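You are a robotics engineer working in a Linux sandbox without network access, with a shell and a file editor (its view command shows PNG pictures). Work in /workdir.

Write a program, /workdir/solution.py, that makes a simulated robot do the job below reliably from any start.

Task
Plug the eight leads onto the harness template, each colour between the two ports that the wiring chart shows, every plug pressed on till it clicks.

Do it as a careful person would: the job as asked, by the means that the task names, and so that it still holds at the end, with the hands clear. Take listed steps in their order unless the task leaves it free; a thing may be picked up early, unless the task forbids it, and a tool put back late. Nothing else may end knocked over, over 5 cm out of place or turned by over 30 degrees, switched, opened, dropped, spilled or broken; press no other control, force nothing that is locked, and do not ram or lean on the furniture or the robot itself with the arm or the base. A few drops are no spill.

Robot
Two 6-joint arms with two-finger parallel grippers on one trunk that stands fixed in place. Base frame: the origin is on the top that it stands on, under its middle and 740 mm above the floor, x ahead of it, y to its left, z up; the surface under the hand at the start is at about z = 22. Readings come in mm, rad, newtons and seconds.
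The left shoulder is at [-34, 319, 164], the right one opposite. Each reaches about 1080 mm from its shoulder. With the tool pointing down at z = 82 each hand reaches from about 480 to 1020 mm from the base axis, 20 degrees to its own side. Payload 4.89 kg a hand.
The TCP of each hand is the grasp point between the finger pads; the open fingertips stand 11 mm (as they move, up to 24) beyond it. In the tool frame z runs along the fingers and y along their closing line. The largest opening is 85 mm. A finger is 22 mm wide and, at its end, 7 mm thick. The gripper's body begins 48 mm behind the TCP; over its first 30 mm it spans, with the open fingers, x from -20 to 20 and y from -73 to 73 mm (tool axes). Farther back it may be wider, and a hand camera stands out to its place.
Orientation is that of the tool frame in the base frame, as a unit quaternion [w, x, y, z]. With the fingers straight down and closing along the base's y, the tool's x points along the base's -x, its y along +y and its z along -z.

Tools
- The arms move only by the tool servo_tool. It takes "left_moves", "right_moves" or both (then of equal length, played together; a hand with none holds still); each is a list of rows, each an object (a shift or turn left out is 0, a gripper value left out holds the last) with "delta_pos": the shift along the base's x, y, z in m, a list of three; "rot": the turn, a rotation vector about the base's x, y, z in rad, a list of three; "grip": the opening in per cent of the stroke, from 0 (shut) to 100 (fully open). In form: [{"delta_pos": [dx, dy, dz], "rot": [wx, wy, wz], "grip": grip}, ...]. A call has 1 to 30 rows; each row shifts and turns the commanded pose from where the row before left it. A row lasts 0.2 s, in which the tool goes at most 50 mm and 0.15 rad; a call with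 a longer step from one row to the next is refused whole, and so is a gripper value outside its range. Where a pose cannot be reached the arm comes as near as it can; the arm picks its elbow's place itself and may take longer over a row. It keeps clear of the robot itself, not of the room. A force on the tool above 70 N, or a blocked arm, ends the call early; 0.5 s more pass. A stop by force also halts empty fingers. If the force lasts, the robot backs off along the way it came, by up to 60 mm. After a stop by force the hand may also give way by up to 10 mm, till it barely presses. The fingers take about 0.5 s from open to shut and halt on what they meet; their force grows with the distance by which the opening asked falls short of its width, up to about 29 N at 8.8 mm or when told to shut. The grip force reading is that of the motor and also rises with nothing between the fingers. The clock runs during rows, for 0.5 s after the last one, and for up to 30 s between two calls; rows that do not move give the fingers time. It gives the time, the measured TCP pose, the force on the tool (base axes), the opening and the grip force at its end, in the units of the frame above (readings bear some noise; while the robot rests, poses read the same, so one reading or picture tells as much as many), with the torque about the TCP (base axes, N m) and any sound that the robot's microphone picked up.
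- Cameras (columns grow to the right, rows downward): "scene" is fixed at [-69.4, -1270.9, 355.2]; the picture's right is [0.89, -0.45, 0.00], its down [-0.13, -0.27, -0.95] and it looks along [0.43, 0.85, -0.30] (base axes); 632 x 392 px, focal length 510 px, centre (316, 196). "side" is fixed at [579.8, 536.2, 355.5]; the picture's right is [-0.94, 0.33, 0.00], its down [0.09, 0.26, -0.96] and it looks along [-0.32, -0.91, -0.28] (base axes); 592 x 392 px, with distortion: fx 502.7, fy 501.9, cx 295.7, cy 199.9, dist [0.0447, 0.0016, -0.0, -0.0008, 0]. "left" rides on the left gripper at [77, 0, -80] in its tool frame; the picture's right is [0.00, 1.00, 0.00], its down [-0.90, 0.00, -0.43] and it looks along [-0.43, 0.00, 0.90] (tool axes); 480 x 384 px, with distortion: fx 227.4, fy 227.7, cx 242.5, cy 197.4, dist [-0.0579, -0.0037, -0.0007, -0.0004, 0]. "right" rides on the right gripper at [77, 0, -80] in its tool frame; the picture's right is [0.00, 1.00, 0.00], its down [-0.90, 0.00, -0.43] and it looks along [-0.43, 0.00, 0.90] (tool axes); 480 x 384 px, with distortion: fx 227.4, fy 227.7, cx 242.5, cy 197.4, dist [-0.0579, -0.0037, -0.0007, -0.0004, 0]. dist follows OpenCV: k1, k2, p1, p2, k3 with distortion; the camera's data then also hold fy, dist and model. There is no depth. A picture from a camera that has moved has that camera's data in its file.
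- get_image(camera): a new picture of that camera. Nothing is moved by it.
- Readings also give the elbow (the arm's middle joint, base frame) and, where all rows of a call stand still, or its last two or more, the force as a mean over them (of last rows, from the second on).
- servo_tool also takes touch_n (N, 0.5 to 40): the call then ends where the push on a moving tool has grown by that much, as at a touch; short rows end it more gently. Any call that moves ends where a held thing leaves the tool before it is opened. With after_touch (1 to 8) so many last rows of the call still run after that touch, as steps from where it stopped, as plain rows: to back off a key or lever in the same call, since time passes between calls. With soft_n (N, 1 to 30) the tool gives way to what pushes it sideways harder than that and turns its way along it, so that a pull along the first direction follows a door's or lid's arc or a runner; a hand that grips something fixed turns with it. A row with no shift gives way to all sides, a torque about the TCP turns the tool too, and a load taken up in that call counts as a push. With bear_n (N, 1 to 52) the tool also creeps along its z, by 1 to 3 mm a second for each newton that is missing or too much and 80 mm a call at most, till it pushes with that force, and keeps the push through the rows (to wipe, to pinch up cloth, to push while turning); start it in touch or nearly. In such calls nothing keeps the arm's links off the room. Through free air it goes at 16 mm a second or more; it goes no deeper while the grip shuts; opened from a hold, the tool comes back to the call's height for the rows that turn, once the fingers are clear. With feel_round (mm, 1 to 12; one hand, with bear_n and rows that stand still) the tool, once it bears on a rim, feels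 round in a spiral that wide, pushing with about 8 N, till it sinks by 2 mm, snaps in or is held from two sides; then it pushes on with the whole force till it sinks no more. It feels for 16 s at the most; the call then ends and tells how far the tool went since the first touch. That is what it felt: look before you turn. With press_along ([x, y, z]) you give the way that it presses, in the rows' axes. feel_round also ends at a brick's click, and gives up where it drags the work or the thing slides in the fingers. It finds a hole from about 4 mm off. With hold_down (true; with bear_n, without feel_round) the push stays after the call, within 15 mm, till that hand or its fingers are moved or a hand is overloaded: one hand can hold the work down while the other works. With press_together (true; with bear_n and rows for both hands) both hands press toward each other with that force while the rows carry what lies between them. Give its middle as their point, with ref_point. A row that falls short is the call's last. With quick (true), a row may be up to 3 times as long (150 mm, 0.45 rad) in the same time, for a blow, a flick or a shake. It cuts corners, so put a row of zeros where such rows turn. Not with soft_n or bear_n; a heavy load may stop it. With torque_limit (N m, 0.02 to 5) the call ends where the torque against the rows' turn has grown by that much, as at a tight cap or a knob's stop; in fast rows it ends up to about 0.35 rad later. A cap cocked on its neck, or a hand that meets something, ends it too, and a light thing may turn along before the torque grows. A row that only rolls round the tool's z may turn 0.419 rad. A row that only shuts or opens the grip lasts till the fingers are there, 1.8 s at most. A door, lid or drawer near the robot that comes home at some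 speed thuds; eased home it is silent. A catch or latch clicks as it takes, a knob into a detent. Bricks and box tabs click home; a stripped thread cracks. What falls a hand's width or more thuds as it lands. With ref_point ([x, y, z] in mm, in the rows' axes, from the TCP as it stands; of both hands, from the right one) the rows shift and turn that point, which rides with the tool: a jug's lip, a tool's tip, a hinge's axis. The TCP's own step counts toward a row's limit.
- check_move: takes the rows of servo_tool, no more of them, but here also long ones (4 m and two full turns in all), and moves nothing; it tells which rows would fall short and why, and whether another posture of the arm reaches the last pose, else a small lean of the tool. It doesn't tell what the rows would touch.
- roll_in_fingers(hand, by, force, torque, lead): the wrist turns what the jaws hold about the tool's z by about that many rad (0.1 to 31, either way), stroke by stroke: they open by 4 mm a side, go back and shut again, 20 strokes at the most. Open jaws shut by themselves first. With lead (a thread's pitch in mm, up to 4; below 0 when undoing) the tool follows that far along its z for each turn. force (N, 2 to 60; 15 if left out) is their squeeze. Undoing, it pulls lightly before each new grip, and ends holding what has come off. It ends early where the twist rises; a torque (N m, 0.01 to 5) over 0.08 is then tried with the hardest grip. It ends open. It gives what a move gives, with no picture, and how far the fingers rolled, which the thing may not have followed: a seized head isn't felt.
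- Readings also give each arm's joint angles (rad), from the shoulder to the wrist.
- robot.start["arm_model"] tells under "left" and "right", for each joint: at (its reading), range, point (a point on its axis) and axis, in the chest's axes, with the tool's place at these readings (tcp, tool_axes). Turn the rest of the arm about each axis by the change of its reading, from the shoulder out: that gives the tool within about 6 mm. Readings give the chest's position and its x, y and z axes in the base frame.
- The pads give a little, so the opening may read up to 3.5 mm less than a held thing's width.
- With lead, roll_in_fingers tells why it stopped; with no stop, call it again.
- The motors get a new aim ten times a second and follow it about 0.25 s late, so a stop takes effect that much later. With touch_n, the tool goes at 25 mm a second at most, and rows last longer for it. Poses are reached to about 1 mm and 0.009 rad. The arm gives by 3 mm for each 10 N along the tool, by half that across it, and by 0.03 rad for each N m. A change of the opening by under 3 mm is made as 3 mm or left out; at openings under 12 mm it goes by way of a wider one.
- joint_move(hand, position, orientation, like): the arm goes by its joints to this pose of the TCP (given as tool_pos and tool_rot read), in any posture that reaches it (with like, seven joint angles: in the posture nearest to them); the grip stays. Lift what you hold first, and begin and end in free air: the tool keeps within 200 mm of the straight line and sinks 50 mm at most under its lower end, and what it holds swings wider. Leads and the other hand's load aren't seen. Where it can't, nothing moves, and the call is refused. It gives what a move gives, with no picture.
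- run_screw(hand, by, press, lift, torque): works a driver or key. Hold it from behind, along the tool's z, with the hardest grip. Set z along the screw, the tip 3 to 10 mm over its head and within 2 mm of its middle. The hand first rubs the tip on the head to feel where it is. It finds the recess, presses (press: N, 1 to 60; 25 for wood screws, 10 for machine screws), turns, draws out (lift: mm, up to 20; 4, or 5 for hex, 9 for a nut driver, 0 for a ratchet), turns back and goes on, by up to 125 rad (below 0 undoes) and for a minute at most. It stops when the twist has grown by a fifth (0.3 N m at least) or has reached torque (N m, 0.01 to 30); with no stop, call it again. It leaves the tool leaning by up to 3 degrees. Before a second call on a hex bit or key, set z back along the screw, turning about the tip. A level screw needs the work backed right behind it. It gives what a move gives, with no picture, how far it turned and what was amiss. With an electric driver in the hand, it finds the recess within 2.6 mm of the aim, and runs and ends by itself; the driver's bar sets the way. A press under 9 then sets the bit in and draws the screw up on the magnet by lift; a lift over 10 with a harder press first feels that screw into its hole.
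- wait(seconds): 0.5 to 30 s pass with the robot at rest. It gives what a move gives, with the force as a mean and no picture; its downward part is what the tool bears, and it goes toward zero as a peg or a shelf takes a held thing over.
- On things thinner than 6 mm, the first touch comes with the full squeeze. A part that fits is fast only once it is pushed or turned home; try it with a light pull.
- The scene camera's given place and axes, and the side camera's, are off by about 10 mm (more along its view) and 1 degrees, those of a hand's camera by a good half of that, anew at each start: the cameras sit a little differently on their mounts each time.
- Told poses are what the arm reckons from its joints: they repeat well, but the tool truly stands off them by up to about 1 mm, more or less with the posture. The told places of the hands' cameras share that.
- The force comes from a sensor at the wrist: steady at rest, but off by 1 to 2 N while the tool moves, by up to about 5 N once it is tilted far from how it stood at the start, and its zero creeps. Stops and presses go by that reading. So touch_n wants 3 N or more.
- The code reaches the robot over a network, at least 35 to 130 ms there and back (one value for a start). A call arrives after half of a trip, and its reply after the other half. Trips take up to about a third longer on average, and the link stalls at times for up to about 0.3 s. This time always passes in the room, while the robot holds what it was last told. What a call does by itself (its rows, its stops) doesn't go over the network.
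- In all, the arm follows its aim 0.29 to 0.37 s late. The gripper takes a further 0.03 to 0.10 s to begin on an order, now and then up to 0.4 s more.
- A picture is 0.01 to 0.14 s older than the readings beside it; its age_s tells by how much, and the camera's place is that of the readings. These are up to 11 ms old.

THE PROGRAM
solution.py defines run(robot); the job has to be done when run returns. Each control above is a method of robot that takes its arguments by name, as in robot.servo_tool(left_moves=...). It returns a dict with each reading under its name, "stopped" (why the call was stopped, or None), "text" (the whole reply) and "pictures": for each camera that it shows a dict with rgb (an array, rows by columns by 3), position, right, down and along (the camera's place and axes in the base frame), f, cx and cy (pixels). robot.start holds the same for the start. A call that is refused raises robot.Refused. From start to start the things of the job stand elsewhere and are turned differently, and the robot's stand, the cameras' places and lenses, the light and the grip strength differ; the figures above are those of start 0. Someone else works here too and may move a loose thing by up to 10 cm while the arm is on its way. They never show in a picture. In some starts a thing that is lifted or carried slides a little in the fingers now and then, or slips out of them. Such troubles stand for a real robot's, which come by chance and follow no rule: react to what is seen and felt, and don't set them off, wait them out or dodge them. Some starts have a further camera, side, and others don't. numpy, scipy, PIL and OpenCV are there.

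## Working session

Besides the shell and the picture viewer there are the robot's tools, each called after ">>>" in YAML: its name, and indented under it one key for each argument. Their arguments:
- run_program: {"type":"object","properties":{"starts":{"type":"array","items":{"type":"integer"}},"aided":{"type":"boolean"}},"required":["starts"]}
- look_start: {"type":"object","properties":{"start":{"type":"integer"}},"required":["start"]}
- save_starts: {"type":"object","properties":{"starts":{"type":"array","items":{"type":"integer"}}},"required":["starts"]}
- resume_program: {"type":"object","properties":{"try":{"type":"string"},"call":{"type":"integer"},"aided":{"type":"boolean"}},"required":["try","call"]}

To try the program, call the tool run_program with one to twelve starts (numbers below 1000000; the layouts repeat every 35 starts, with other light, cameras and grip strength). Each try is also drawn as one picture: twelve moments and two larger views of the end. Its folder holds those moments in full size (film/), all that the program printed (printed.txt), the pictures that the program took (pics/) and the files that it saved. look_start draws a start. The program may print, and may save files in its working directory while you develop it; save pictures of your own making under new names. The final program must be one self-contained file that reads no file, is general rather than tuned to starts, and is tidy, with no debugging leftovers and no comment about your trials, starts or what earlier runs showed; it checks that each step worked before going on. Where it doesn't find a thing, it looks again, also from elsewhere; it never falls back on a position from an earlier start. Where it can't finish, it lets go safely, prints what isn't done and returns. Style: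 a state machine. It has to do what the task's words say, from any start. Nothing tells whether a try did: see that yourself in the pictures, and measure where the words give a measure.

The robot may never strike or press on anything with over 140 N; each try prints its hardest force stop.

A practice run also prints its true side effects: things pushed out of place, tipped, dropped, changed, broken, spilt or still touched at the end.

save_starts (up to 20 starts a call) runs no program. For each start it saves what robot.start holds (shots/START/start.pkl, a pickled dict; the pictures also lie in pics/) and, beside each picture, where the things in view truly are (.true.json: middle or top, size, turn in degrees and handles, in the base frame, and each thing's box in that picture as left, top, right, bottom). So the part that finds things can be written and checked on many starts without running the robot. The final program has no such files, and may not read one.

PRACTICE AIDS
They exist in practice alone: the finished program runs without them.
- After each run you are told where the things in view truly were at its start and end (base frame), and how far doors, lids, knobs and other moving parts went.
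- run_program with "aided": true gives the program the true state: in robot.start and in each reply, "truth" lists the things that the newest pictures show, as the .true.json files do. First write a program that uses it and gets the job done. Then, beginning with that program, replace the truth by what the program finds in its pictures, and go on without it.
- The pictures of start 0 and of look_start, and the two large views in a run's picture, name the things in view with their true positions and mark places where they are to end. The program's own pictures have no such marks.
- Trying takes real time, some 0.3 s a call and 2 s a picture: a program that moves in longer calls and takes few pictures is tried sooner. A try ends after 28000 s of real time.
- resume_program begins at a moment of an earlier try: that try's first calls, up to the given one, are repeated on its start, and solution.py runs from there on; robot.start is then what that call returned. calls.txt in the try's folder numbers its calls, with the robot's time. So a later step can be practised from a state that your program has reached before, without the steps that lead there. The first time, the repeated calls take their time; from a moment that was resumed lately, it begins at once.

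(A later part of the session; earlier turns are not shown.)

```bash
cd /workdir; cat dev/parts/p7_job.py
```

```text
# ---------------------------------------------------------------- the job

class State(Enum):
    MAKE_ROOM = auto()
    FIND_TEMPLATE = auto()
    READ_CHART = auto()
    SURVEY = auto()
    CHOOSE = auto()
    LOCATE = auto()
    SEARCH = auto()
    PICK = auto()
    THREAD = auto()
    SET_ASIDE = auto()
    LAY_OUT = auto()
    BRING = auto()
    PLUG_IN = auto()
    PRESS = auto()
    CHECK = auto()
    RECOVER = auto()
    WITHDRAW = auto()
    REPORT = auto()
    DONE = auto()


HANDLING = (State.PICK, State.THREAD, State.SET_ASIDE, State.LAY_OUT, State.BRING, State.PLUG_IN, State.PRESS)


class Job:
    """The state machine: each state is the method of its name, and gives the next state."""

    def __init__(self, robot):
        self.robot, self.hand = robot, Hand(robot)
        self.eyes, self.room = Eyes(self.hand), self.hand.room
        self.leads, self.lead = [], None
        self.plan = None
        self.haven = None                 # near where the held plug may be put down, and a point of its cord
        self.resume = State.MAKE_ROOM     # where to go on after a setback
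        self.failed, self.setbacks = None, 0

    @property
    def grasp(self):
        return self.plan and self.plan.grasp

    def run(self):
        state = State.MAKE_ROOM
        while state is not State.DONE:
            try:
                self.robot.note("==", state.name, self.lead and self.lead.colour)  #D
                state = getattr(self, state.name.lower())()
            except (Stuck, self.robot.Refused, ValueError, IndexError):
                self.robot.trouble(state.name, self.lead and self.lead.colour)  #D
                self.failed, self.setbacks = state, self.setbacks + 1
                if state is State.WITHDRAW:
                    state = State.REPORT
                else:
                    state = State.RECOVER if self.setbacks < ALL_PATIENCE + 5 else State.WITHDRAW

    # -------------------------------------------------------- getting to know the bench

    def make_room(self):
        """Takes the left hand up and out of the right arm's way."""
        shift = (PARKED - self.hand.reply["left_tool_pos"]) / 1000
        count = int(np.linalg.norm(shift) / 0.048) + 1
        self.hand.reply = self.robot.servo_tool(left_moves=[{"delta_pos": list(shift / count)}] * count)
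        if np.linalg.norm(PARKED - self.hand.reply["left_tool_pos"]) > 50:
            raise Stuck("the left hand is still in the way")
        return State.FIND_TEMPLATE

    def find_template(self):
        self.resume = State.FIND_TEMPLATE
        self.eyes.find_board()
        self.robot.keep("cal", (self.eyes.board, self.hand.mount, self.eyes.balance))  #D
        return State.READ_CHART

    def read_chart(self):
        self.eyes.find_wiring()
        self.leads = [Lead(colour, {name: on_board(self.eyes.board, [*PORTS[name], DISC_TOP - BOARD_TOP])
                                    for name in names}) for colour, names in self.eyes.wiring.items()]
        self.map_things()
        return State.SURVEY

    def survey(self):
        self.resume = State.SURVEY
        self.eyes.references = self.eyes.board_views()
        self.robot.keep("board", ("empty", self.robot.pics(len(self.eyes.stations))))  #D
        self.eyes.survey()
        e = self.eyes; self.robot.keep("survey", (e.bench.copy(), e.bare.copy(), dict(e.loose), self.room.layers["clutter"][1] < 0, e.chart))  #D
        self.resume = State.CHOOSE
        return State.CHOOSE

    def seats(self):
        return [lead.ports[port] for lead in self.leads for port in lead.seated]

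    def map_things(self, but=None):
        """Puts the pins and the plugs into the room's maps, but for the plug at that place."""
        self.room.put_posts("pins", PIN_TOP, 3, [lead.ports[p] for lead in self.leads for p in lead.free_ports])
        self.room.put_posts("seated", DISC_TOP + HEIGHT, RADIUS, self.seats())
        self.hand.arches = ARCHES * bool(self.seats())
        self.room.put_posts("loose", HEIGHT, RADIUS + 2, [p for places in self.eyes.loose.values() for p in places
                                                          if but is None or np.linalg.norm((p - but)[:2]) > 9])

    # -------------------------------------------------------- what to take next

    def choose(self):
        """Goes on with a lead that is half done, else takes one that lies on top and can keep off the free pins."""
        if self.hand.pops:
            return State.CHECK
        options = []
        for lead in self.leads:
            if not lead.free_ports or lead.setbacks >= PATIENCE:
                continue
            pins = [other.ports[p] for other in self.leads if other is not lead for p in other.free_ports]
            elbow_room = self.eyes.elbow_room(lead.colour)
            for lead.side in [lead.side] if lead.seated else [1, -1]:
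                clear = np.linalg.norm(lead.bow(lead.side)[:, None] - np.array(pins + [UP * 1000]), axis=-1).min()
                rest = min(resting_spots(self.hand, elbow_room, lead, lead.ports[port], lead.stub_wish(port))[0][0]
                           for port in lead.free_ports)
                cost = 12 * ramp(clear, 42, 0) + rest + 40 * (lead.buried + lead.hooked)
                cost += 3 * lead.setbacks + 70 * lead.lost
                options.append((cost - 100 * len(lead.seated) - 20 * bool(lead.moves), lead.side, lead))
        if not options or self.setbacks >= ALL_PATIENCE:
            return State.WITHDRAW
        _, side, self.lead = min(options, key=lambda option: option[0])
        self.lead.side = side
        self.robot.note("options", *[f"{o[2].colour}{o[1]:+d}:{o[0]:.1f}" for o in sorted(options, key=lambda o: o[0])[:6]])  #D
        return State.LOCATE

    def locate(self):
        """Looks where the lead's loose plugs were last seen, and on the template if one is missing there."""
        lead, eyes = self.lead, self.eyes
        known = [p for p in eyes.loose[lead.colour] if lead.reaches(p)]
        view = eyes.glance(known[:2]) if known else None
        places = [p for p in eyes.loose[lead.colour] if lead.reaches(p)]
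        if not (lead.seated or lead.hooked or lead.toppled) and eyes.hooked(lead.colour):
            lead.hooked = True
            self.robot.note("hooked", lead.colour)  #D
            return State.CHOOSE
        if view and len(places) > 1 and not (lead.seated or lead.buried or lead.moves):
            whole = eyes.wholeness(view, lead.colour)
            self.robot.note("whole", whole)  #D
            if whole < 0.55:
                lead.buried = 1.0 - whole
                return State.CHOOSE
        if len(places) < len(lead.free_ports):
            if (lead.seated or lead.setbacks) and self.plan_for_stray(0.6):
                return State.PICK
            if lead.moves > 1:
                return State.SEARCH
        return State.PICK if self.plan_for(places) else State.SEARCH

    def search(self):
        """Looks for the lead all over the bench and the template, and follows up mere hints of its colour."""
        lead, eyes = self.lead, self.eyes
        centre, reach = (lead.anchor, lead.length + 25) if lead.seated else (eyes.board[:3], 700)
        self.map_things()
        if lead.seated and not lead.lost and self.plan_for(eyes.hunches(lead.colour, centre, reach)):
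            return State.PICK
        eyes.survey()
        self.map_things()
        places = [p for p in eyes.loose[lead.colour] if lead.reaches(p)]
        if self.plan_for(places + eyes.hunches(lead.colour, centre, reach)):
            return State.PICK
        if len(eyes.loose[lead.colour]) < len(lead.free_ports) and self.plan_for_stray(0.45 if lead.lost < 2 else 0.3):
            return State.PICK
        lead.lost += 1
        lead.setbacks += lead.lost - 1
        raise Stuck("no plug of that colour can be got at")

    def haven_for(self, plug):
        cord = self.eyes.cord_toward(self.lead.colour, plug.middle)
        return plug.middle, plug.middle + 55 * level(heading(plug.stub)) if cord is None else cord

    def putting_down(self, plug, grasp, haven):
        """The best plan to put a plug down, if possible at the end of its straightened cord, or None."""
        facts = self.hand, self.eyes.elbow_room(self.lead.colour), self.lead, plug, grasp
        pullable = bool(self.lead.seated) and (grasp.cover > 0 or plug.tilt < 120 and plug.stub[2] < 0.75)
        plans = [plan_setting(*facts, *haven), plan_stretching(*facts) if pullable else None]
        for plan in filter(None, plans):
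            plan.cost += 8 * (pullable and not plan.stretch)
        return min(filter(None, plans), key=lambda plan: plan.cost, default=None)

    def plans_for(self, plug):
        """The ways to seat a plug or, failing that, to set it aside so that it can be taken better."""
        hand, lead, elbow_room = self.hand, self.lead, self.eyes.elbow_room(self.lead.colour)
        self.map_things(but=plug.middle)
        if lead.hooked:
            return list(filter(None, [self.plan_to_unhook(plug, elbow_room)]))
        grasps = lead.warily(across_grasps(hand, plug))
        plans = [plan_seating(hand, lead, plug, [g for g in grasps if g.firm and (abs(g.stub) < 90) == ahead], port)
                 for port in lead.free_ports for ahead in (True, False)]
        plans = [plan for plan in plans if plan and (lead.seated or plan_lay_out(hand, elbow_room, lead, plan))]
        if not plans or plug.tilt > 60:
            pinches = lead.warily(end_pinches(hand, plug)) if 50 < plug.tilt < 120 else []
            haven, penalty = self.haven_for(plug), 4 if plans else 50
            for grasp in pinches + grasps[:2] + lead.warily(loose_grasps(hand, plug))[:2]:
                plan = self.putting_down(plug, grasp, haven)
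                if plan:
                    plan.cost += penalty + 15 * (not grasp.cover)
                    plans.append(plan)
        for plan in plans:
            plan.cost += 200 * lead.shuns(plug.middle)
        return plans

    def plan_to_unhook(self, plug, elbow_room):
        """Of a hooked lead, the plug beside the template has to pass under it, which it does only on its side."""
        lead, eyes = self.lead, self.eyes
        if not eyes.past_foot(plug.middle):
            return plan_threading(self.hand, elbow_room, lead, plug, eyes.board)
        lead.toppled = 70 < plug.tilt < 110 and self.room.beside("board", plug.middle) > 25
        other = min(eyes.loose[lead.colour], key=eyes.past_foot)
        return None if lead.toppled else plan_toppling(self.hand, elbow_room, lead, plug, eyes.board, other)

    def plan_for(self, places):
        """Looks closely at plugs on the bench and plans for the handiest; tells whether there is one."""
        lead, eyes, plans = self.lead, self.eyes, []
        self.map_things()

        def urgency(place):
            room = min(self.room.gap(place[None], ("loose",))[0], 60)
            return room - 100 * lead.shuns(place) + 200 * (lead.hooked and eyes.past_foot(place))

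        def will_do(plan):
            return plan.cost < 25 if lead.hooked else plan.port and plan.grasp.cost < 2.5 and plan.cost < 50

        for place in sorted(places[:2], key=urgency, reverse=True) + places[2:]:
            plug = eyes.examine(lead.colour, place)
            self.robot.exam(lead.colour, place, plug)  #D
            eyes.loose[lead.colour] = [p for p in eyes.loose[lead.colour] if p is not place]
            if plug:
                eyes.loose[lead.colour].append(plug.middle)
                plans += self.plans_for(plug)
                if any(map(will_do, plans)):
                    break
        if plans:
            self.plan = min(plans, key=lambda plan: plan.cost)
            self.haven = self.haven_for(self.plan.plug)
            self.map_things(but=self.plan.plug.middle)
            if self.grasp.lean and lead.moves and not lead.seated:
                # A twist in the cord topples the plug again unless the lead has hung free.
                plan_lay_out(self.hand, eyes.elbow_room(lead.colour), lead, self.plan)
            self.robot.plan(self)  #D
        return bool(plans)

    def plan_for_stray(self, least):
        """Plans to take a plug of the lead off the template; tells whether there is one that likely."""
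        hand, lead, eyes = self.hand, self.lead, self.eyes
        likelihood, place = eyes.stray(lead.colour, self.seats())
        self.robot.note("stray", lead.colour, likelihood, place)  #D
        if likelihood < least:
            return False
        self.map_things()
        plug, elbow_room = Plug(place, np.eye(3)), eyes.elbow_room(lead.colour)
        floor = max(place[2] - 16, BOARD_TOP + 3 * (self.room.beside("pins", place) < 28))
        port = next(iter(lead.seated), min(lead.ports, key=lambda name: np.linalg.norm(lead.ports[name] - place)))
        _, near = resting_spots(hand, elbow_room, lead, lead.ports[port], lead.stub_wish(port))[0]
        if not lead.seated and eyes.loose[lead.colour]:
            near = 0.6 * eyes.loose[lead.colour][0] + 0.4 * place
        for grasp in lead.warily(loose_grasps(hand, plug, floor))[:5]:
            plan = plan_setting(hand, elbow_room, lead, plug, grasp, near, place)
            if plan:
                self.plan, self.haven = plan, (near, place)
                self.robot.plan(self)  #D
                return True
        return False

    # -------------------------------------------------------- carrying a plug

    def check_hold(self):
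        if self.hand.width < RADIUS:
            raise Stuck("the fingers are empty")

    def pull(self, *way, force=7):
        """Carries the plug gently along a way on which its cord may catch."""
        if self.hand.move(*way, touch_n=force):
            raise Stuck("the cord is caught")
        self.check_hold()

    def swing(self, goal):
        """Carries the second plug to a pose, on a way with more slack each time its cord gets taut."""
        hand, lead = self.hand, self.lead
        for _ in range(3):
            if not hand.move(*plan_swing(hand, lead, self.grasp, goal), touch_n=7):
                return self.check_hold()
            lead.kinked = min(lead.kinked + 15, 60)
            hand.move(shifted(hand.pose, 15 * unit(lead.anchor + 60 * UP - hand.pose[:3])), speed=40, rest=1)
        raise Stuck("the cord is caught")

    def let_go(self, opening):
        self.hand.grip(opening)
        self.hand.move(shifted(self.hand.pose, 32 * UP), speed=60)

    def mouth(self):
        tip, axes = self.hand.measured()
        return tip + axes @ self.grasp.mouth

    def pick(self):
        hand, grasp, lead, middle = self.hand, self.grasp, self.lead, self.plan.plug.middle
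        on_template = middle[2] > BOARD_TOP
        lead.lost = 0
        hand.travel(shifted(grasp.pose, 35 * UP), opening=grasp.opening, lowest=60, rest=2)
        if hand.move(grasp.pose, speed=25, touch_n=6):
            if hand.pose[2] > grasp.pose[2] + (2.5 if grasp.cover else 6):
                raise Stuck("the fingers met something on their way down")
            hand.move(shifted(hand.pose, (0.5 if grasp.cover else 3) * UP))
        hand.shut(gently=on_template)
        for _ in range(2):
            if grasp.lean and hand.width > 2 * RADIUS + 1.5:
                hand.grip(grasp.opening)
                hand.move(shifted(hand.pose, -1.5 * level(hand.pose[3])))
                hand.shut(gently=False)
        self.robot.snap("gripped", self)  #D
        self.check_hold()
        if grasp.cover and abs(hand.width - 2 * RADIUS) > 1.5:
            hand.grip(grasp.opening)
            raise Stuck("the plug lay askew in the fingers")
        self.eyes.loose[lead.colour] = [p for p in self.eyes.loose[lead.colour] if p is not middle]
        start, tight = hand.pose, 20 - self.room.beside("board", middle)
        if tight > 0 and not on_template:
            ways = level(np.arange(0, 360, 15.0))
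            start = shifted(start, ways[self.room.beside("board", middle + 30 * ways).argmax()] * tight + 2 * UP)
            self.pull(start)
        if on_template:
            self.pull(shifted(start, 14 * UP), force=28)
        inward = unit((self.haven[1] - start[:3]) * [1, 1, 0]) * (tight < 0)
        self.pull(shifted(start, 15 * UP), shifted(start, 40 * UP + 6 * inward))
        if self.plan.way:
            return State.LAY_OUT
        return State.BRING if self.plan.port else State.THREAD if self.plan.thread else State.SET_ASIDE

    def stretch(self, pose):
        """Pulls the kinks out of the cord above that pose; gives the pose at which to put the plug down then."""
        hand, lead = self.hand, self.lead
        out = level(heading(pose[:3] + tool_axes(pose) @ self.grasp.mouth - lead.anchor))
        poses = np.array([shifted(pose, by * out) for by in np.arange(-24, 45, 2.0)])
        raised = poses + [0, 0, STRETCH_HEIGHT, 0, 0]
        self.swing(raised[0])
        hand.move(raised[0], rest=2)
        if hand.move(raised[np.argmax(np.r_[hand.margin(raised[1:], RELEASE) < 2, True])], speed=8, touch_n=3):
            lead.kinked = 0.0
        self.check_hold()
        too_far = (poses - hand.pose)[:, :3] @ out + EASE
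        room = np.minimum(*(hand.margin(poses + np.r_[by * level(pose[3]) + UP, 0, 0], RELEASE)
                            for by in (0, self.grasp.tipping)))
        self.robot.note("stretched", (hand.pose - pose)[:3] @ out - EASE)  #D
        return poses[np.argmin(abs(too_far) + 100 * (room < 2) + 200 * (too_far > EASE - 4))]

    def tip_upright(self):
        """Presses the leaning plug's rim on the bench and drags its top till it stands."""
        count = int(self.grasp.tipping / 1.5) + 1
        step = level(self.hand.pose[3]) * self.grasp.tipping / count / 1000
        self.hand.send([{}] * 3 + [{"delta_pos": list(step)}] * count, bear_n=9, press_along=[0, 0, -1])

    def set_aside(self):
        """Puts the held plug down on the bench, upright if the hold allows, where it can be taken better."""
        hand, lead, plan = self.hand, self.lead, self.plan
        if plan.port:
            plan = self.putting_down(plan.plug, plan.grasp, self.haven)
        if plan is None:
            raise Stuck("there is no place to put the plug down")
        self.robot.note("setting", plan.pose, plan.stretch, "lean", plan.grasp.lean, "from", self.haven)  #D
        pose = plan.pose
        if plan.stretch:
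            pose = self.stretch(pose)
            hand.move(shifted(pose, STRETCH_HEIGHT * UP), shifted(pose, 10 * UP), speed=40, rest=2)
        elif lead.seated:
            self.swing(shifted(pose, 20 * UP))
        else:
            height = max(hand.pose[2], 45)
            self.pull(*hand.route(shifted(pose, 20 * UP), RELEASE, height, over_board=height - 20))
        hand.move(shifted(pose, -1.5 * UP), speed=12, touch_n=3)
        self.robot.note("set at", hand.pose[2] - pose[2])  #D
        if plan.grasp.lean:
            self.tip_upright()
        self.robot.snap("set", self)  #D
        place = self.mouth() * [1, 1, 0] + UP * BODY_MIDDLE
        self.eyes.loose[lead.colour].insert(0, place)
        if self.failed in (State.PICK, State.LAY_OUT) and not lead.seated:
            lead.shunned = place
        self.let_go(max(hand.width + 6, RELEASE))
        lead.moves += 1
        lead.setbacks += lead.moves > 3
        self.failed = None
        return State.CHOOSE

    def thread(self):
        """Draws the toppled plug under the template, well behind its foot, and then out at the near edge."""
        hand, lead, board = self.hand, self.lead, self.eyes.board
        along = [(-155, -110, 70), (-155, 40, 70), (-205, 150, 45), (-255, 250, 25), (-275, 330, 25)]
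        over, corner = [(-175, 20, 160), (-175, -130, 180)], [(-215, -190, 100)]
        out = [(-290, -260, 45), (-350, -400, 25)]
        for force in (10, 13, 16):
            hand.move(*way_round(hand, board, along[:1]), speed=80, rest=1)
            stalled = hand.move(*way_round(hand, board, along[1:]), speed=20, touch_n=force)
            self.robot.snap("along", self)  #D
            self.check_hold()
            hand.move(*way_round(hand, board, (along[:1] if stalled else over) + corner), speed=80, rest=1)
            stalled = hand.move(*way_round(hand, board, out), speed=20, touch_n=force)
            self.robot.snap("out", self)  #D
            self.check_hold()
            if not stalled:
                lead.hooked, lead.toppled = False, True
                self.eyes.loose[lead.colour] = [on_board(board, (-160, -180, BODY_MIDDLE - BOARD_TOP))]
                return State.SET_ASIDE
            hand.move(*way_round(hand, board, corner), speed=80, rest=1)
        raise Stuck("the cord is caught")

    def lift_lead(self, high):
        """Gets the lead out from under the template if need be, and raises it till it hangs free."""
        hand, plan, lead = self.hand, self.plan, self.lead
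        others = [p for p in self.eyes.loose[lead.colour] if np.linalg.norm(p - plan.plug.middle) < lead.length + 20]
        other = (others or [self.haven[1]])[0]
        if others and (drawing := plan_drawing(hand, lead, plan.plug, other)):
            self.pull(*drawing)
            self.haven = self.mouth(), other
            self.robot.snap("drawn", self)  #D
        self.robot.note("layout", len(plan.way), "drawn" if self.haven[1] is other and others else "")  #D
        if hand.move(*plan_peeling(hand, plan.grasp, other, high), touch_n=7):
            self.robot.snap("tug", self)  #D
            self.pull(hand.pose, *plan_tug(hand, lead), force=9)
            self.haven = self.mouth(), other
            self.pull(*plan_peeling(hand, plan.grasp, (other + 2 * hand.pose[:3]) / 3, high))
        self.check_hold()

    def lay_out(self):
        """Lifts the whole lead, drags its other plug upright on the bench and brings the held one over its place."""
        hand, plan, lead = self.hand, self.plan, self.lead
        high, down, *way = plan.way
        self.lift_lead(high)
        self.eyes.lifted(lead.colour)
        for each in self.leads:
            each.buried = 0.0
        self.eyes.loose[lead.colour] = [plan.spot + UP * BODY_MIDDLE]
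        self.haven = 0.65 * plan.spot + 0.35 * plan.place, plan.spot
        hand.travel(high, lowest=high[2], speed=130, rest=4)
        self.check_hold()
        hand.move(down, speed=50, rest=4)
        self.pull(*way[:-2])
        hand.move(*way[-2:], speed=50, rest=2)
        return State.PLUG_IN if plan.port else State.SET_ASIDE

    def bring(self):
        """Swings the second plug over to its pin."""
        hover = shifted(self.plan.pose, UP * HOVER)
        self.swing(hover)
        self.hand.move(hover, rest=2)
        return State.PLUG_IN

    # -------------------------------------------------------- seating a plug

    def feel(self, reach, aim):
        """Feels round for the pin and pushes; tells whether the plug sank or was held, and that near the aim."""
        ended = self.hand.send([{}] * 3, bear_n=PUSH, feel_round=reach, press_along=[0, 0, -1]) or ""
        self.robot.note("felt", (self.mouth() - self.lead.ports[self.plan.port]) @ spin(self.plan.yaw), self.hand.clicks)  #D
        self.check_hold()
        return "sank" in ended and np.linalg.norm((self.mouth() - aim)[:2]) < 4

    def plug_in(self):
        """Feels the plug onto its pin and pushes; lets go of it once it has clicked or the pin holds it."""
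        hand, grasp, plan = self.hand, self.grasp, self.plan
        aim = plan.place + UP * (PIN_TOP - DISC_TOP + 4)
        self.robot.snap("hover", self)  #D
        hand.clicks = 0
        for reach in (4, 4, 7):
            self.check_hold()
            hand.move(grasp.over(aim, plan.yaw), speed=25, touch_n=5)
            if all(hand.clicks or self.feel(wide, aim) for wide in (reach, 4)) or hand.clicks:
                self.let_go(RELEASE)
                return State.PRESS
            self.robot.snap("missed", self)  #D
            off = self.mouth() - aim
            if off[2] < -8:
                aim = aim - 3.5 * unit(off * [1, 1, 0])
            hand.move(shifted(hand.pose, UP * (6 - off[2])), speed=25, rest=1)
        raise Stuck("the plug does not find its pin")

    def touch_top(self, port, turn=0):
        """Brings the shut fingers down on the plug at a port; gives how far it stands proud, or None without one."""
        hand, top = self.hand, port + UP * HEIGHT
        options = np.array([(*top, yaw, pitch) for pitch in (0, 15, -15, 25, -25, 35, -35, 45)
                            for yaw in np.r_[hand.pose[3], hand.arm.bearing(top) + np.arange(-160, 161, 20)]])
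        options[:, :3] += tool_axes(options)[:, :, 0] * FINGER_HALF_WIDTH * np.sign(options[:, 4:])
        room = np.minimum(hand.margin(options + [0, 0, 4, 0, 0], 0), hand.margin(options + [0, 0, 20, 0, 0], 0))
        costs = abs(options[:, 4]) + abs(abs(options[:, 3] - hand.pose[3]) - turn) / 15 + 1000 * (room < 3)
        pose = options[np.argmin(costs + 100 * ramp(hand.leeway(options, HARDEST_PUSH), 4, -12))]
        hand.travel(shifted(pose, 15 * UP), opening=0, rest=2)
        return hand.pose[2] - pose[2] if hand.move(shifted(pose, -3 * UP), speed=12, touch_n=5) else None

    def push_home(self, proud):
        """Presses on the touched plug harder and harder, and rocks it on the way, till it clicks or is down."""
        hand, lowest = self.hand, self.hand.measured()[0][2] - proud - 2
        rocking = [3 * level(a) for a in (0.0, 180.0, 180.0, 0.0, 90.0, 270.0, 270.0, 90.0)]
        with contextlib.suppress(Stuck):
            for step in [-2 * UP] * 5 + rocking + [-1.5 * UP] * 6:
                if hand.clicks or hand.force[2] > HARDEST_PUSH or hand.measured()[0][2] < lowest:
                    break
                hand.move(shifted(hand.pose, step), speed=10)
        self.robot.note("pressed", hand.force, hand.measured()[0], hand.clicks)  #D

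    def back_off(self):
        self.hand.move(np.r_[self.hand.pose[:2], DISC_TOP + HEIGHT + 35, self.hand.pose[3:]], speed=60, rest=1)

    def press(self):
        """Presses on the plug's top with the shut fingers, unless it has clicked already."""
        hand, plan, lead = self.hand, self.plan, self.lead
        for turn in (0, 90):
            if hand.clicks:
                break
            proud = self.touch_top(plan.place, turn)
            self.robot.note("top", proud)  #D
            on_pin = proud is not None and 0.8 < proud < 8.5
            if on_pin:
                self.push_home(proud)
            self.back_off()
            if not on_pin:
                break
        if not hand.clicks:
            raise Stuck("the plug did not click")
        lead.seated[plan.port] = plan.yaw + self.grasp.stub
        lead.moves, lead.shunned, self.failed = 0, None, None
        self.robot.note("seated", lead.colour, plan.port)  #D
        if not lead.free_ports:
            self.eyes.lifted(lead.colour)
        self.map_things()
        return State.CHOOSE

    def check(self):
        """After a plug was heard to come off, feels which ones still sit and presses home those that stand proud."""
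        hand = self.hand
        for lead, port in [(lead, port) for lead in self.leads for port in lead.seated]:
            hand.clicks, proud = 0, self.touch_top(lead.ports[port])
            self.robot.note("checked", lead.colour, port, proud)  #D
            if proud is not None and proud > 1.8:
                self.push_home(proud)
            self.back_off()
            if proud is None or proud > 3.5 and not hand.clicks:
                del lead.seated[port]
                lead.setbacks += 1
        hand.pops = 0
        self.map_things()
        return State.CHOOSE

    # -------------------------------------------------------- when something goes wrong, and at the end

    def free_hand(self):
        """Lowers what the hand holds as far as it can, lets go and rises."""
        hand = self.hand
        if hand.opening == 0 and hand.width > RADIUS:
            poses = hand.pose - np.outer(np.arange(0, hand.pose[2], 4.0), [0, 0, 1, 0, 0])
            poses = poses[:np.argmax(np.r_[hand.margin(poses, RELEASE) < 6, True])]
            if len(poses):
                hand.move(poses[-1], touch_n=4)
        hand.grip(max(RELEASE, hand.width + 8))
        hand.move(shifted(hand.pose, UP * max(100 - hand.pose[2], 10)), speed=60, rest=1)

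    def recover(self):
        """Puts a plug that is still held down on the bench, else frees the hand and has things looked at again."""
        hand, lead, handled = self.hand, self.lead, self.failed in HANDLING
        self.robot.snap("trouble", self)  #D
        hand.follow()
        if lead:
            lead.setbacks += 1
        if handled:
            lead.failures.append(self.grasp.pose)
            if hand.opening == 0 and hand.width > RADIUS and self.failed is not State.SET_ASIDE:
                return State.SET_ASIDE
            if self.room.beside("board", hand.pose) > 5:
                self.eyes.loose[lead.colour].insert(0, hand.pose[:3] * [1, 1, 0] + UP * BODY_MIDDLE)
        self.free_hand()
        self.failed = None
        return self.resume

    def withdraw(self):
        self.free_hand()
        if self.leads:
            self.hand.travel(np.r_[self.eyes.board[:3] + [20, 0, 170], 0, 15], opening=STROKE, lowest=120, rest=1)
            self.eyes.board_views(); self.robot.keep("board", ("end", self.robot.pics(len(self.eyes.stations))))  #D
        return State.REPORT

    def report(self):
        missing = [f"the {lead.colour} plug at {port}" for lead in self.leads for port in lead.free_ports]
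        if not self.leads:
            print("Not done: no lead is plugged on, as the template or the chart could not be read.")
        else:
            print(f"Not done: {', '.join(missing)}." if missing else "All eight leads are plugged on.")
        return State.DONE


def run(robot):
    Job(robot).run()
```

```bash
cd /workdir; cat dev/parts/p6_plan.py
```

```text
# ---------------------------------------------------------------- grasps

@dataclass
class Grasp:
    """A hold on a plug, and how the plug then sits in the hand."""
    pose: np.ndarray
    opening: float
    mouth: np.ndarray   # from the fingertips, in tool axes; of a loose hold, the point that is set on the bench
    pitch: float        # at which the held plug is upright; of a loose hold, at which it is put down
    stub: float         # the stub's heading from the yaw, at that pitch
    cost: float
    cover: float = 0.0  # the length of the body between the pads; 0 of a loose hold
    lean: float = 0.0   # of a pinch on its end, by how much the plug still leans when it is put down

    @property
    def firm(self):
        return self.cover >= 10.5

    @property
    def tipping(self):
        """How far the hand drags a leaning plug's top, with its rim on the bench, to tip it upright."""
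        lean = np.radians(self.lean)
        return (HEIGHT - 2) * np.sin(lean) + COLLAR_RADIUS * (1 - np.cos(lean)) + 2.3 * (lean > 0)

    def over(self, place, yaw):
        """The pose that holds the plug upright with its mouth at that place."""
        return np.r_[place - tool_axes([0, 0, 0, yaw, self.pitch]) @ self.mouth, yaw, self.pitch]

    def stub_at(self, poses):
        """The end of the held plug's stub, and its direction, at these poses."""
        upright, axes = tool_axes([0, 0, 0, 0, self.pitch]), tool_axes(poses)
        way = axes @ (level(self.stub) @ upright)
        return poses[..., :3] + axes @ (self.mouth + STUB_HEIGHT * upright[2]) + STUB_REACH * way, way


def hold_across(plug, yaw, pitch):
    """The grasp at that yaw and pitch whose pads cover most of the body, or None."""
    axes = tool_axes([0, 0, 0, yaw, pitch])
    axis, stub = plug.axis @ axes, plug.stub @ axes
    axis = unit(axis * [1, 0, 1])
    middles = np.stack(np.meshgrid(np.arange(-12, 12.1, 0.5), 0, np.arange(-12, 8.1, 0.5)), -1).reshape(-1, 3)
    corners = np.array([[-FINGER_HALF_WIDTH, 0, 0], [FINGER_HALF_WIDTH, 0, 0]]) - middles[:, None]
    lying, in_the_way = plug.tilt > 60, abs(stub[1]) > 0.7
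    if lying and abs(stub[1]) > 0.45:
        return None
    fits = plug.middle[2] + (corners @ axes[2]).min(1) >= (1.5 if lying else 4.5)
    fits &= BODY_MIDDLE + (corners @ axis).min(1) >= (1.0 if lying else 4.0)
    if in_the_way:
        fits &= middles[:, 2] + axis[2] * (STUB_HEIGHT - BODY_MIDDLE) >= STUB_RADIUS + 0.2
    line = middles[:, None] + axis * (np.arange(COLLAR_HEIGHT + 0.5, HEIGHT) - BODY_MIDDLE)[:, None]
    covered = ramp(np.minimum(-line[..., 2], FINGER_HALF_WIDTH - abs(line[..., 0])), 0, 3).sum(1)
    covered = np.where(fits, covered - 0.01 * abs(middles[:, 0]), 0)
    if covered.max() < 2.5:
        return None
    middle = middles[covered.argmax()]
    upright = np.degrees(np.arctan2(axis[0], -axis[2]))
    stub = tool_axes([0, 0, 0, 0, upright]) @ stub
    askew = np.degrees(np.arcsin(min(abs(stub[1]), 1)))
    if not in_the_way:
        stub[1] = np.clip(stub[1], -0.45 * abs(stub[0]), 0.45 * abs(stub[0]))
    cost = (14 - covered.max()) / 5 + (upright / 30) ** 2 + (min(askew, 45) / 25) ** 2
    return Grasp(np.r_[plug.middle - axes @ middle, yaw, pitch], 30.0 + 6 * (askew > 30), middle - axis * BODY_MIDDLE,
                 upright, heading(stub), cost, covered.max())


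def across_grasps(hand, plug):
    """The grasps across a plug's body that the arm and the room allow, and from which it can be turned upright."""
    if plug.tilt < 25:
        yaws = heading(plug.stub) + np.array([0, -20, 20, -40, 40, -65, 65, 90])
        leans = (0, -15, 15, -30, 25, 35, 45)
    else:
        yaws, leans = heading(plug.axis) + np.array([0, -10, 10]), (-35, -30, -25, -15, 0, 15, 30, 45, 50, 55, 60)
    grasps = []
    for yaw, lean in itertools.product(hand.nearest_turn(plug.middle, np.r_[yaws, yaws + 180]), leans):
        pitch = lean + np.degrees(np.arctan2(plug.axis @ level(yaw), plug.axis[2]))
        grasp = hold_across(plug, yaw, pitch) if -41 < pitch < 66 else None
        if grasp:
            grasp.cost += (plug.axis @ level(yaw + 90) / 0.15) ** 2 * (plug.tilt >= 25)
            grasp.cost += 4 * ramp(pitch, 35, 50) * (not grasp.firm)
            grasps.append(grasp)
    return with_room(hand, grasps)


def end_pinches(hand, plug):
    """Holds on the top end of a lying plug, clear of its stub, in which it can be tipped upright on the bench."""
    yaw, pitch = hand.nearest_turn(plug.middle, heading(plug.axis) + 180), max(90 - plug.tilt, 0) / 2 - 6
    axes, grasps = tool_axes([0, 0, 0, yaw, pitch]), []
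    edge = plug.at(STUB_HEIGHT + (STUB_RADIUS + 0.5) / np.sin(np.radians(pitch + plug.tilt)))
    tip = np.r_[edge[:2], max(edge[2] - 1, RADIUS)] + FINGER_HALF_WIDTH * axes[:, 0] + 3.7 * axes[:, 2]
    for lean in (18, 26, 34):
        final = pitch + plug.tilt - lean
        final_axes = tool_axes([0, 0, 0, yaw, final])
        turned = final_axes @ axes.T @ plug.axes
        foot = (plug.middle - tip) @ axes + lowest_point(np.zeros(3), turned) * final_axes[2]
        grasps.append(Grasp(np.r_[tip, yaw, pitch], 30.0, foot, final, heading(turned[:, 0]) - yaw,
                            cost=(lean / 22) ** 2, cover=4.0, lean=lean))
    return with_room(hand, grasps, narrowings=(0, 6, 9))


def toppling_grasps(hand, plug):
    """Holds on the top of a standing plug, in which it is turned about its stub and put down on its side."""
    grasps, pitches = [], ((45, -35), (-30, 50), (30, -40), (-15, 60))
    for turn, (pitch, final) in itertools.product((90, -90, 65, -65, 115, -115), pitches):
        yaw = hand.nearest_turn(plug.middle, heading(plug.stub) + turn)
        hold = hold_across(plug, yaw, pitch)
        if hold:
            cost = abs(abs(turn) - 90) / 12 + (80 - abs(final - pitch)) / 10
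            grasps.append(turning_grasp(plug, hold.pose, final, 30.0, cost))
            grasps[-1].cover = 4.0
    return with_room(hand, grasps)


def turning_grasp(plug, pose, final, opening, cost):
    """The grasp at that pose, from which the plug is put down at the final pitch."""
    axes, final_axes = tool_axes(pose), tool_axes(np.r_[pose[:4], final])
    turned, middle = final_axes @ axes.T @ plug.axes, (plug.middle - pose[:3]) @ axes
    corner = FINGER_HALF_WIDTH * abs(np.sin(np.radians(final)))
    height = max(-lowest_point(np.zeros(3), turned), middle @ final_axes[2] + corner + 2)
    stub = -turned[:, 2] if plug.tilt > 120 else turned[:, 0]
    return Grasp(pose, opening, middle - height * final_axes[2], final, heading(stub) - pose[3], cost)


def with_room(hand, grasps, narrowings=(0, 6)):
    """Those grasps that the hand can come down to and shut in, dearer where it is tight."""
    kept = []
    shut = hand.margin([grasp.pose for grasp in grasps], 2 * RADIUS, skip=("pins",)) if grasps else []
    for grasp in itertools.compress(grasps, np.greater_equal(shut, 0)):
        for narrower in narrowings:
            room = hand.margin([grasp.pose, shifted(grasp.pose, 40 * UP)], grasp.opening - narrower).min()
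            if room > 0.5:
                grasp.opening -= narrower
                grasp.cost += narrower / 6 + 2 * ramp(room, 5, 0)
                kept.append(grasp)
                break
    return sorted(kept, key=lambda g: g.cost)


def loose_grasps(hand, plug, floor=0.0):
    """Grasps that will lift a plug though not turn it upright. One on its head is put down with its stub up."""
    grasps, on_head, lying = [], plug.tilt > 120, 60 < plug.tilt < 120
    for turn, pitch in itertools.product(range(0, 360, 30 if lying else 20), (0, -20, 20, -35, 35)):
        yaw = hand.nearest_turn(plug.middle, heading(plug.axis) + turn)
        final = np.clip(pitch - 90 * on_head * np.sign(plug.stub @ level(yaw)), -40, 60)
        corner = FINGER_HALF_WIDTH * abs(np.sin(np.radians(pitch)))
        cost = 4 * (plug.stub @ level(yaw + 90)) ** 2 + (9 - abs(final - pitch) / 10 if on_head else (pitch / 20) ** 2)
        cost += 3 * (lying and turn % 90 > 0)
        for aside in (0, -6, 6, -9, 9):
            tip = np.r_[plug.middle[:2], floor + max(3.2 + 0.8 * corner, 2 + corner)] + aside * level(yaw)
            grasps.append(turning_grasp(plug, np.r_[tip, yaw, pitch], final, 36.0, cost + (aside / 5) ** 2))
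    return with_room(hand, grasps)


# ---------------------------------------------------------------- leads

def arc_headings(chord, length, side):
    """A cord's heading all along it, if it bows in an arc to the left (1) or the right (-1) of its chord."""
    half = brentq(lambda a: np.sin(a) / a - min(np.linalg.norm(chord) / length, 0.99), 0.01, np.pi)
    return heading(chord) + side * np.degrees(half) * np.linspace(1, -1, 40)


def arc(start, end, length, side):
    return start + np.cumsum(level(arc_headings(end - start, length, side)), 0) * length / 40


def lost_in_bend(angle):
    """By how much a cord reaches less far if it has to bend by that much where it leaves its plug."""
    bend = np.radians(abs(wrap(angle)))
    return STUB_REACH * (1 - np.cos(bend)) + 9 * (bend - np.sin(bend))


@dataclass
class Lead:
    colour: str
    ports: dict                                  # name -> place of the pin's foot
    seated: dict = field(default_factory=dict)   # name -> heading of the plug's stub
    side: int = 1                                # the cord is to bow left (1) or right of the way between the ports
    buried: float = 0.0                          # above 0 once another cord was seen to lie across it
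    kinked: float = 0.0                          # the length that kinks take from it, raised when it gets taut
    hooked: bool = False                         # whether the cord runs behind a foot of the template
    toppled: bool = False                        # whether the plug that is to be drawn round that foot lies on its side
    moves: int = 0                               # how often its next plug was set aside
    setbacks: int = 0
    lost: int = 0                                # how often in a row none of its plugs was found
    failures: list = field(default_factory=list)  # the poses of grasps that came to nothing
    shunned: np.ndarray = None                   # the place of a plug by which the lead would not come free

    @property
    def span(self):
        first, second = self.ports.values()
        return second - first

    @property
    def length(self):
        return np.linalg.norm(self.span) + SLACK - self.kinked

    @property
    def free_ports(self):
        return [name for name in self.ports if name not in self.seated]

    @property
    def anchor(self):
        return self.ports[next(iter(self.seated))] + UP * STUB_HEIGHT

    @property
    def anchor_stub(self):
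        return next(iter(self.seated.values()))

    def reach(self, toward):
        """How far from the seated plug the other one gets in that heading, if its own stub points back."""
        return self.length - lost_in_bend(toward - self.anchor_stub)

    def reaches(self, place):
        return not self.seated or np.linalg.norm(place - self.anchor) < self.length + self.kinked + 25

    def shuns(self, place):
        return self.shunned is not None and np.linalg.norm((place - self.shunned)[:2]) < 25

    def warily(self, grasps):
        """The grasps, best first, made dearer where they are like one that failed."""
        for grasp in grasps:
            grasp.cost += 6 * sum((abs(grasp.pose - pose) < (15, 15, 15, 25, 18)).all() for pose in self.failures)
        return sorted(grasps, key=lambda grasp: grasp.cost)

    def bow(self, side):
        return arc(*self.ports.values(), self.length, side)

    def stub_wish(self, port):
        """The heading that the stub at that port should have for the cord to bow as planned."""
        first, *_, last = arc_headings(self.span, self.length, 0.85 * self.side)
        return first if port == next(iter(self.ports)) else last + 180

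    def turn_wish(self, plug, place, stub):
        """How far to turn the second plug on its way to that place and stub heading so that the cord gets no twist."""
        def bend(place, stub):
            chord = heading(place - self.anchor)
            return wrap(chord - self.anchor_stub) + wrap(stub + 180 - chord)
        return bend(place, stub) - bend(plug.middle, heading(plug.stub))

    def slack(self, grasp, poses):
        """The length of cord to spare between the seated plug and the held one."""
        fixed = level(self.anchor_stub)
        end, held = grasp.stub_at(poses)
        chord = end - self.anchor - STUB_REACH * fixed
        bends = np.arccos(np.clip([unit(chord) @ fixed, -(unit(chord) * held).sum(-1)], -1, 1))
        return self.length - 2 * STUB_REACH - np.linalg.norm(chord, axis=-1) - 9 * (bends - np.sin(bends)).sum(0)


@dataclass
class Plan:
    """What to do with a plug: bring it to a place with that yaw, and there seat it at a port or put it down."""
    plug: Plug
    grasp: Grasp
    cost: float
    place: np.ndarray
    yaw: float
    port: str = None
    stretch: bool = False     # whether the cord is pulled straight first
    thread: bool = False      # whether the lead's other plug is drawn through under the template first
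    spot: np.ndarray = None   # where the lead's other plug is to rest till its turn
    way: list = None          # the way on which it is set there

    @property
    def pose(self):
        return self.grasp.over(self.place, self.yaw)


def plan_seating(hand, lead, plug, grasps, port):
    """The best of these grasps for seating a plug at a port, with the yaw there, or None."""
    place, wish, best = lead.ports[port], lead.stub_wish(port), None
    astray = np.array([0, -12, 12, -25, 25, -40, 40, -55, 55, -75, 75, -100, 100, -130, 130, 180])
    for grasp in grasps:
        if best and grasp.cost > best.cost:
            break
        yaws = hand.nearest_turn(place, wish + astray - grasp.stub)
        poses = [grasp.over(place + UP * height, yaw) for height in (2, HOVER, 110) for yaw in yaws]
        room = hand.margin(poses, RELEASE, skip=("pins",)).reshape(3, -1).min(0)
        costs = grasp.cost + np.minimum((astray / 35) ** 2, abs(astray) / 20) + 2 * ramp(room, 8, 0)
        costs += 2 * ramp(hand.leeway(poses[:len(yaws)], PUSH), 3, -3)
        if lead.seated:
            twist = abs(yaws - astray - grasp.pose[3] - lead.turn_wish(plug, place, wish))
            costs += 4 * ramp(twist, 150, 300)
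        costs[room < 1.5] = np.inf
        if costs.min() < (best.cost if best else np.inf):
            best = Plan(plug, grasp, costs.min(), place, yaws[costs.argmin()], port)
    return best


def spot_costs(hand, elbow_room, spots):
    """How ill suited these places on the bench are for putting a plug down and taking it up again."""
    room = hand.room
    from_base = np.linalg.norm((spots - hand.arm.shoulder)[..., :2], axis=-1)
    solid = room.gap(spots + UP * 20, skip=set(room.layers) - {"clutter"})
    return (5 * ramp(elbow_room[room.cells(spots)], 36, 0) ** 2 + 14 * ramp(room.beside("board", spots), 70, 0) ** 2
            + 14 * ramp(solid, 110, 0) ** 2 + 14 * ramp(room.beside("edge", spots), 70, 0) ** 2
            + 8 * ramp(from_base, 340, 200) ** 2)


def best_apart(spots, costs, count, gap):
    """(cost, spot) of the cheapest spots that lie that far apart."""
    spots, costs, best = spots.reshape(-1, 3), costs.flatten(), []
    for _ in range(count):
        best.append((costs.min(), spots[costs.argmin()]))
        costs[np.linalg.norm(spots - best[-1][1], axis=1) < gap] += 1000
    return best


def resting_spots(hand, elbow_room, lead, place, wish):
    """(cost, spot) of places where the second plug may rest, best in the wished heading from the first one's place."""
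    turns, shares = np.meshgrid(np.arange(-180, 180, 4.0), np.arange(0.55, 0.88, 0.04))
    ways = level(wish + turns)
    spots = place * [1, 1, 0] + ways * (shares * (lead.length - lost_in_bend(turns)))[..., None]
    costs = sum(spot_costs(hand, elbow_room, spots + ways * by) for by in (0, DRAG)) * 0.6
    return best_apart(spots, costs + (turns / 70) ** 2 + 5 * (0.87 - shares), 8, 28)


def plan_lay_out(hand, elbow_room, lead, plan):
    """Adds to a first plug's plan how the hanging one is set down and dragged upright; tells whether it can be."""
    grasp, length, hover = plan.grasp, lead.length, shifted(plan.pose, UP * HOVER)
    stations = [(OVERHANG - DRAG, length + 60), (OVERHANG - DRAG, length - 18),
                (0.36 * length - DRAG, 0.93 * length - 12), (0.57 * length - 0.7 * DRAG, 0.82 * length - 9),
                (0.75 * length - 0.3 * DRAG, 0.66 * length - 6), (0.87 * length, 0.5 * length - 3)]
    choices = itertools.product(resting_spots(hand, elbow_room, lead, plan.place, plan.yaw + grasp.stub),
                                ((1, 0), (0.8, 0.5), (0.5, 2), (0, 4)), ((6, 0), (5, 0.3), (3, 1.5)))
    options = [(a + b + c, spot, share, last) for (a, spot), (share, b), (last, c) in choices]
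    for cost, spot, share, last in sorted(options, key=lambda option: option[0]):
        yaw = plan.yaw + share * wrap(heading(spot - plan.place) - plan.yaw - grasp.stub)
        way = [grasp.over(spot - level(yaw + grasp.stub) * back + UP * height, yaw) for back, height in stations[:last]]
        way += [np.r_[hover[:2], max(0.4 * length, hover[2]), hover[3:]], hover]
        if hand.margin(way, RELEASE).min() > 1 and hand.margin(hand.steps(way, 100), RELEASE).min() > 1:
            plan.cost, plan.spot, plan.way = plan.cost + cost, spot, way
            return True
    return False


def plan_drawing(hand, lead, plug, other):
    """The way on which the held plug draws its cord out from under the template; empty if it lies clear of it."""
    room, chord = hand.room, (plug.middle - other) * [1, 1, 0]
    side = np.sign(wrap(heading(plug.stub) - heading(-chord)))
    lies = np.vstack([arc(plug.middle, other, lead.length, side), np.linspace(plug.middle, other)])
    if room.beside("board", lies).min() > 6:
        return []
    along = np.arange(15, lead.length, 5.0)
    for turn in sorted(np.arange(-120, 121, 6.0), key=abs):
        line = other + along[:, None] * level(heading(chord) + turn)
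        if (room.beside("board", line) < np.minimum(0.3 * along, 30)).any():
            continue
        share = np.linspace(0, 1, 7)[1:]
        radii = np.linalg.norm(chord) + share ** 3 * (lead.length - 8 - np.linalg.norm(chord))
        shifts = radii[:, None] * level(heading(chord) + share * turn) - chord
        way = [shifted(hand.pose, shift) for shift in shifts]
        if hand.margin(hand.steps([hand.pose] + way, 100), RELEASE, skip=("loose",)).min() > 1:
            return way
    return []


def plan_tug(hand, lead):
    """The way on which the held plug pulls its cord away from the template, low over the bench."""
    ways = level(np.arange(0, 360, 10.0))
    out = ways[hand.room.beside("board", hand.pose[:3] + 100 * ways).argmax()]
    low = np.r_[hand.pose[:2], 55, hand.pose[3:]]
    far = lead.length + 30 - hand.room.beside("board", low)
    way = np.array([shifted(low, by * out) for by in np.arange(0, max(far, 60), 10)])
    return way[:np.argmax(np.r_[hand.margin(way, RELEASE) < 2, True])]


def plan_peeling(hand, grasp, other, high):
    """The way on which the held plug rises over the other one, till the lead hangs free."""
    peeled = np.r_[other[:2] + OVERHANG * unit((hand.pose[:3] - other)[:2]), high[2], hand.pose[3], grasp.pitch]
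    midway = (hand.pose + peeled) / 2 + 0.3 * (peeled - hand.pose) * [-0.6, -0.6, 0, 0, 0]
    if hand.margin(hand.steps([hand.pose, midway, peeled], 100)[2:], RELEASE).min() > 2:
        return [midway, peeled]
    return hand.route(high, RELEASE, high[2], over_board=high[2] - 40)[:1]


def way_round(hand, board, points):
    """A way by these points of the template's frame, as far as it is clear.

    The fingers close along the cord's pull, which would else draw the plug out from between them.
    """
    options = np.array([*itertools.product((0, 20, 40, 60), [0.0], (0, 25), range(-90, 91, 15), (5, 20, 35, 45))])
    way, source = [hand.pose], on_board(board, np.add(FOOT, (-15, 50, 0)))
    for point in on_board(board, points):
        poses = options + np.r_[point, 0, 0]
        costs = abs(abs(wrap(poses[:, 3] - heading(source - point))) - 90) + 4 * options[:, 0] + 2 * options[:, 2]
        costs += 1.5 * abs(poses[:, 4] - 30) + (poses[:, 3] - way[-1][3]) ** 2 / 80 + (poses[:, 3] / 10) ** 2
        clear = hand.margin(poses, RELEASE) > 14
        way += itertools.islice((pose for pose in poses[clear][costs[clear].argsort()]
                                 if hand.margin(hand.steps([way[-1], pose], 100), RELEASE).min() > 1), 1)
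    if len(way) <= max(len(points) - 1, 1):
        raise Stuck("no clear way")
    return way[1:]


def best_setting(hand, elbow_room, lead, plug, grasp, spots, costs, cord):
    """The best plan to put a plug down on one of these spots, with its stub toward a point of its cord, or None."""
    costs = costs + spot_costs(hand, elbow_room, spots) + 6 * ramp(hand.room.beside("loose", spots), 35, 5)
    best, turns = None, np.arange(-135, 136, 15.0)
    for cost, spot in best_apart(spots, costs + 1000 * (hand.room.beside("board", spots) < 15), 14, 17):
        if best and grasp.cost + cost > best.cost:
            break
        stub = heading(cord - spot)
        yaws = hand.nearest_turn(spot, stub + turns - grasp.stub)
        poses = np.array([grasp.over(spot, yaw) for yaw in yaws])
        room = np.min([hand.margin(poses + np.pad(by * level(yaws) + UP * height, ((0, 0), (0, 2))), RELEASE)
                       for by, height in ((0, 1), (grasp.tipping, 1), (0, STRETCH_HEIGHT))], 0)
        costs = grasp.cost + cost + (turns / 35) ** 2 + 2 * ramp(room, 10, 3) + 1000 * (room < 3)
        if lead.seated:
            costs += 6 * ramp(abs(yaws - turns - grasp.pose[3] - lead.turn_wish(plug, spot, stub)), 150, 300)
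            costs += 1000 * (lead.slack(grasp, poses) < -5)
        else:
            costs += ((yaws - grasp.pose[3]) / 120) ** 2
        if costs.min() < (best.cost if best else 1000):
            best = Plan(plug, grasp, costs.min(), spot, yaws[costs.argmin()])
    return best


def plan_setting(hand, elbow_room, lead, plug, grasp, near, cord):
    """The plan to put a plug down near a place, or None."""
    spots = (near * [1, 1, 0] + box_grid((-180, 181, -180, 181), 9.0)).reshape(-1, 3)
    costs = np.linalg.norm((spots - near)[:, :2], axis=1) / 30
    if not grasp.cover or plug.tilt < 25:
        costs += 10 * ramp(np.linalg.norm((spots - plug.middle)[:, :2], axis=1), 60, 25)
    if lead.seated:
        spare = lead.reach(heading(spots - lead.anchor)) - np.linalg.norm(spots - lead.anchor, axis=1)
        costs += 8 * ramp(spare, 40, 5) + 1000 * (spare < 5)
    return best_setting(hand, elbow_room, lead, plug, grasp, spots, costs, lead.anchor if lead.seated else cord)


def plan_near_foot(hand, elbow_room, lead, plug, families, foot, spots, costs):
    """The best plan to put a hooked lead's plug on one of these spots, by families of (penalty, grasps), or None."""
    plans = []
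    for penalty, grasps in families:
        for grasp in lead.warily(grasps)[:4]:
            grasp.cost += penalty
            plans.append(best_setting(hand, elbow_room, lead, plug, grasp, spots, costs, foot))
    return min(filter(None, plans), key=lambda plan: plan.cost, default=None)


def plan_toppling(hand, elbow_room, lead, plug, board, other):
    """The plan to lay a plug on its side where its cord can draw it past the template's foot, or to move it there."""
    foot = on_board(board, FOOT) * [1, 1, 0]
    shares, turns = np.meshgrid(np.arange(0.72, 1.01, 0.04), np.arange(-48, -11, 3.0))
    reach = np.clip(lead.length - 25 - np.linalg.norm(other - foot), 150, 200)
    spots, costs = foot + reach * shares[..., None] * level(board[3] + turns), 10 * (1 - shares) + abs(turns + 28) / 10
    families = [(0, toppling_grasps(hand, plug) if plug.tilt < 25 else []), (9, across_grasps(hand, plug)),
                (14, loose_grasps(hand, plug))]
    return plan_near_foot(hand, elbow_room, lead, plug, families, foot + 100 * level(board[3] + 90), spots, costs)


def plan_threading(hand, elbow_room, lead, plug, board):
    """The plan to draw the lead's other plug under the template by this one, and put it down off the corner."""
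    foot = on_board(board, FOOT) * [1, 1, 0]
    radii, turns = np.meshgrid(np.arange(110, 191, 10.0), np.arange(-165, -107, 4.0))
    families = [(0, [grasp for grasp in across_grasps(hand, plug) if grasp.cover > 7]), (6, loose_grasps(hand, plug))]
    spots = foot + radii[..., None] * level(board[3] + turns)
    plan = plan_near_foot(hand, elbow_room, lead, plug, families, foot, spots, 0 * radii)
    if plan:
        plan.thread = True
        plan.cost += 30 * (not lead.toppled) + 10 * ramp(hand.room.beside("board", plug.middle), 25, 10)
    return plan


def plan_stretching(hand, elbow_room, lead, plug, grasp):
    """The plan to pull a second plug's cord straight and put the plug down at the end of it, or None."""
    headings, plans = heading(plug.middle - lead.anchor) + np.arange(-180, 180, 4.0), []
    for aside in (0, 45, 75):
        reach = lead.reach(headings) - lost_in_bend(aside)
        spots = lead.anchor * [1, 1, 0] + level(headings) * (reach - EASE)[:, None]
        lines = np.linspace(lead.anchor, spots + UP * (STRETCH_HEIGHT + STUB_HEIGHT), 50)[6:]
        clear = hand.room.gap(lines, skip=("board", "loose", "edge")).min(0)
        costs = 3 * ramp(clear, 4, -3) + (wrap(headings - headings[45]) / 60) ** 2 + (aside / 60) ** 2
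        plans.append(best_setting(hand, elbow_room, lead, plug, grasp, spots, costs, lead.anchor))
    plan = min(filter(None, plans), key=lambda plan: plan.cost, default=None)
    if plan:
        plan.stretch = True
    return plan


def plan_swing(hand, lead, grasp, goal):
    """A way for the second plug to a pose, on which the cord is neither taut nor trailing."""
    share, ways = np.linspace(0, 1, 15)[:, None], []
    hump = np.minimum(1, 4 * np.minimum(share, 1 - share))
    outward = unit(((hand.pose + goal)[:3] / 2 - hand.arm.shoulder) * [1, 1, 0])
    heights = np.arange(max(goal[2], 65), 340, 4.0)
    for lean, out, late in itertools.product((None, 0, 20), (0, 35, -35, 70), (1, 2, 0.5)):
        way = hand.pose + (goal - hand.pose) * share
        way[:, :3] += hump * out * outward
        way[:, 3:4] = hand.pose[3] + (goal[3] - hand.pose[3]) * share ** late
        if lean is not None:
            way[:, 4:] += hump * (lean - way[:, 4:])
        slack = lead.slack(grasp, (way * [1, 1, 0, 1, 1])[:, None] + heights[:, None] * [0, 0, 1, 0, 0])
        way[:, 2] = heights[np.maximum((slack > 42).sum(1) - 1, 0)]
        way = list(way[1:]) + [goal]
        poses = hand.steps([hand.pose] + way, 60, 25)[1:]
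        if hand.margin(poses, RELEASE).min() > 1.5:
            ways.append((lead.slack(grasp, poses[4:]).min(), way))
            if ways[-1][0] > 0:
                break
    if not ways:
        return hand.route(goal, RELEASE, 85, over_board=65)
    return max(ways, key=lambda option: option[0])[1]
```

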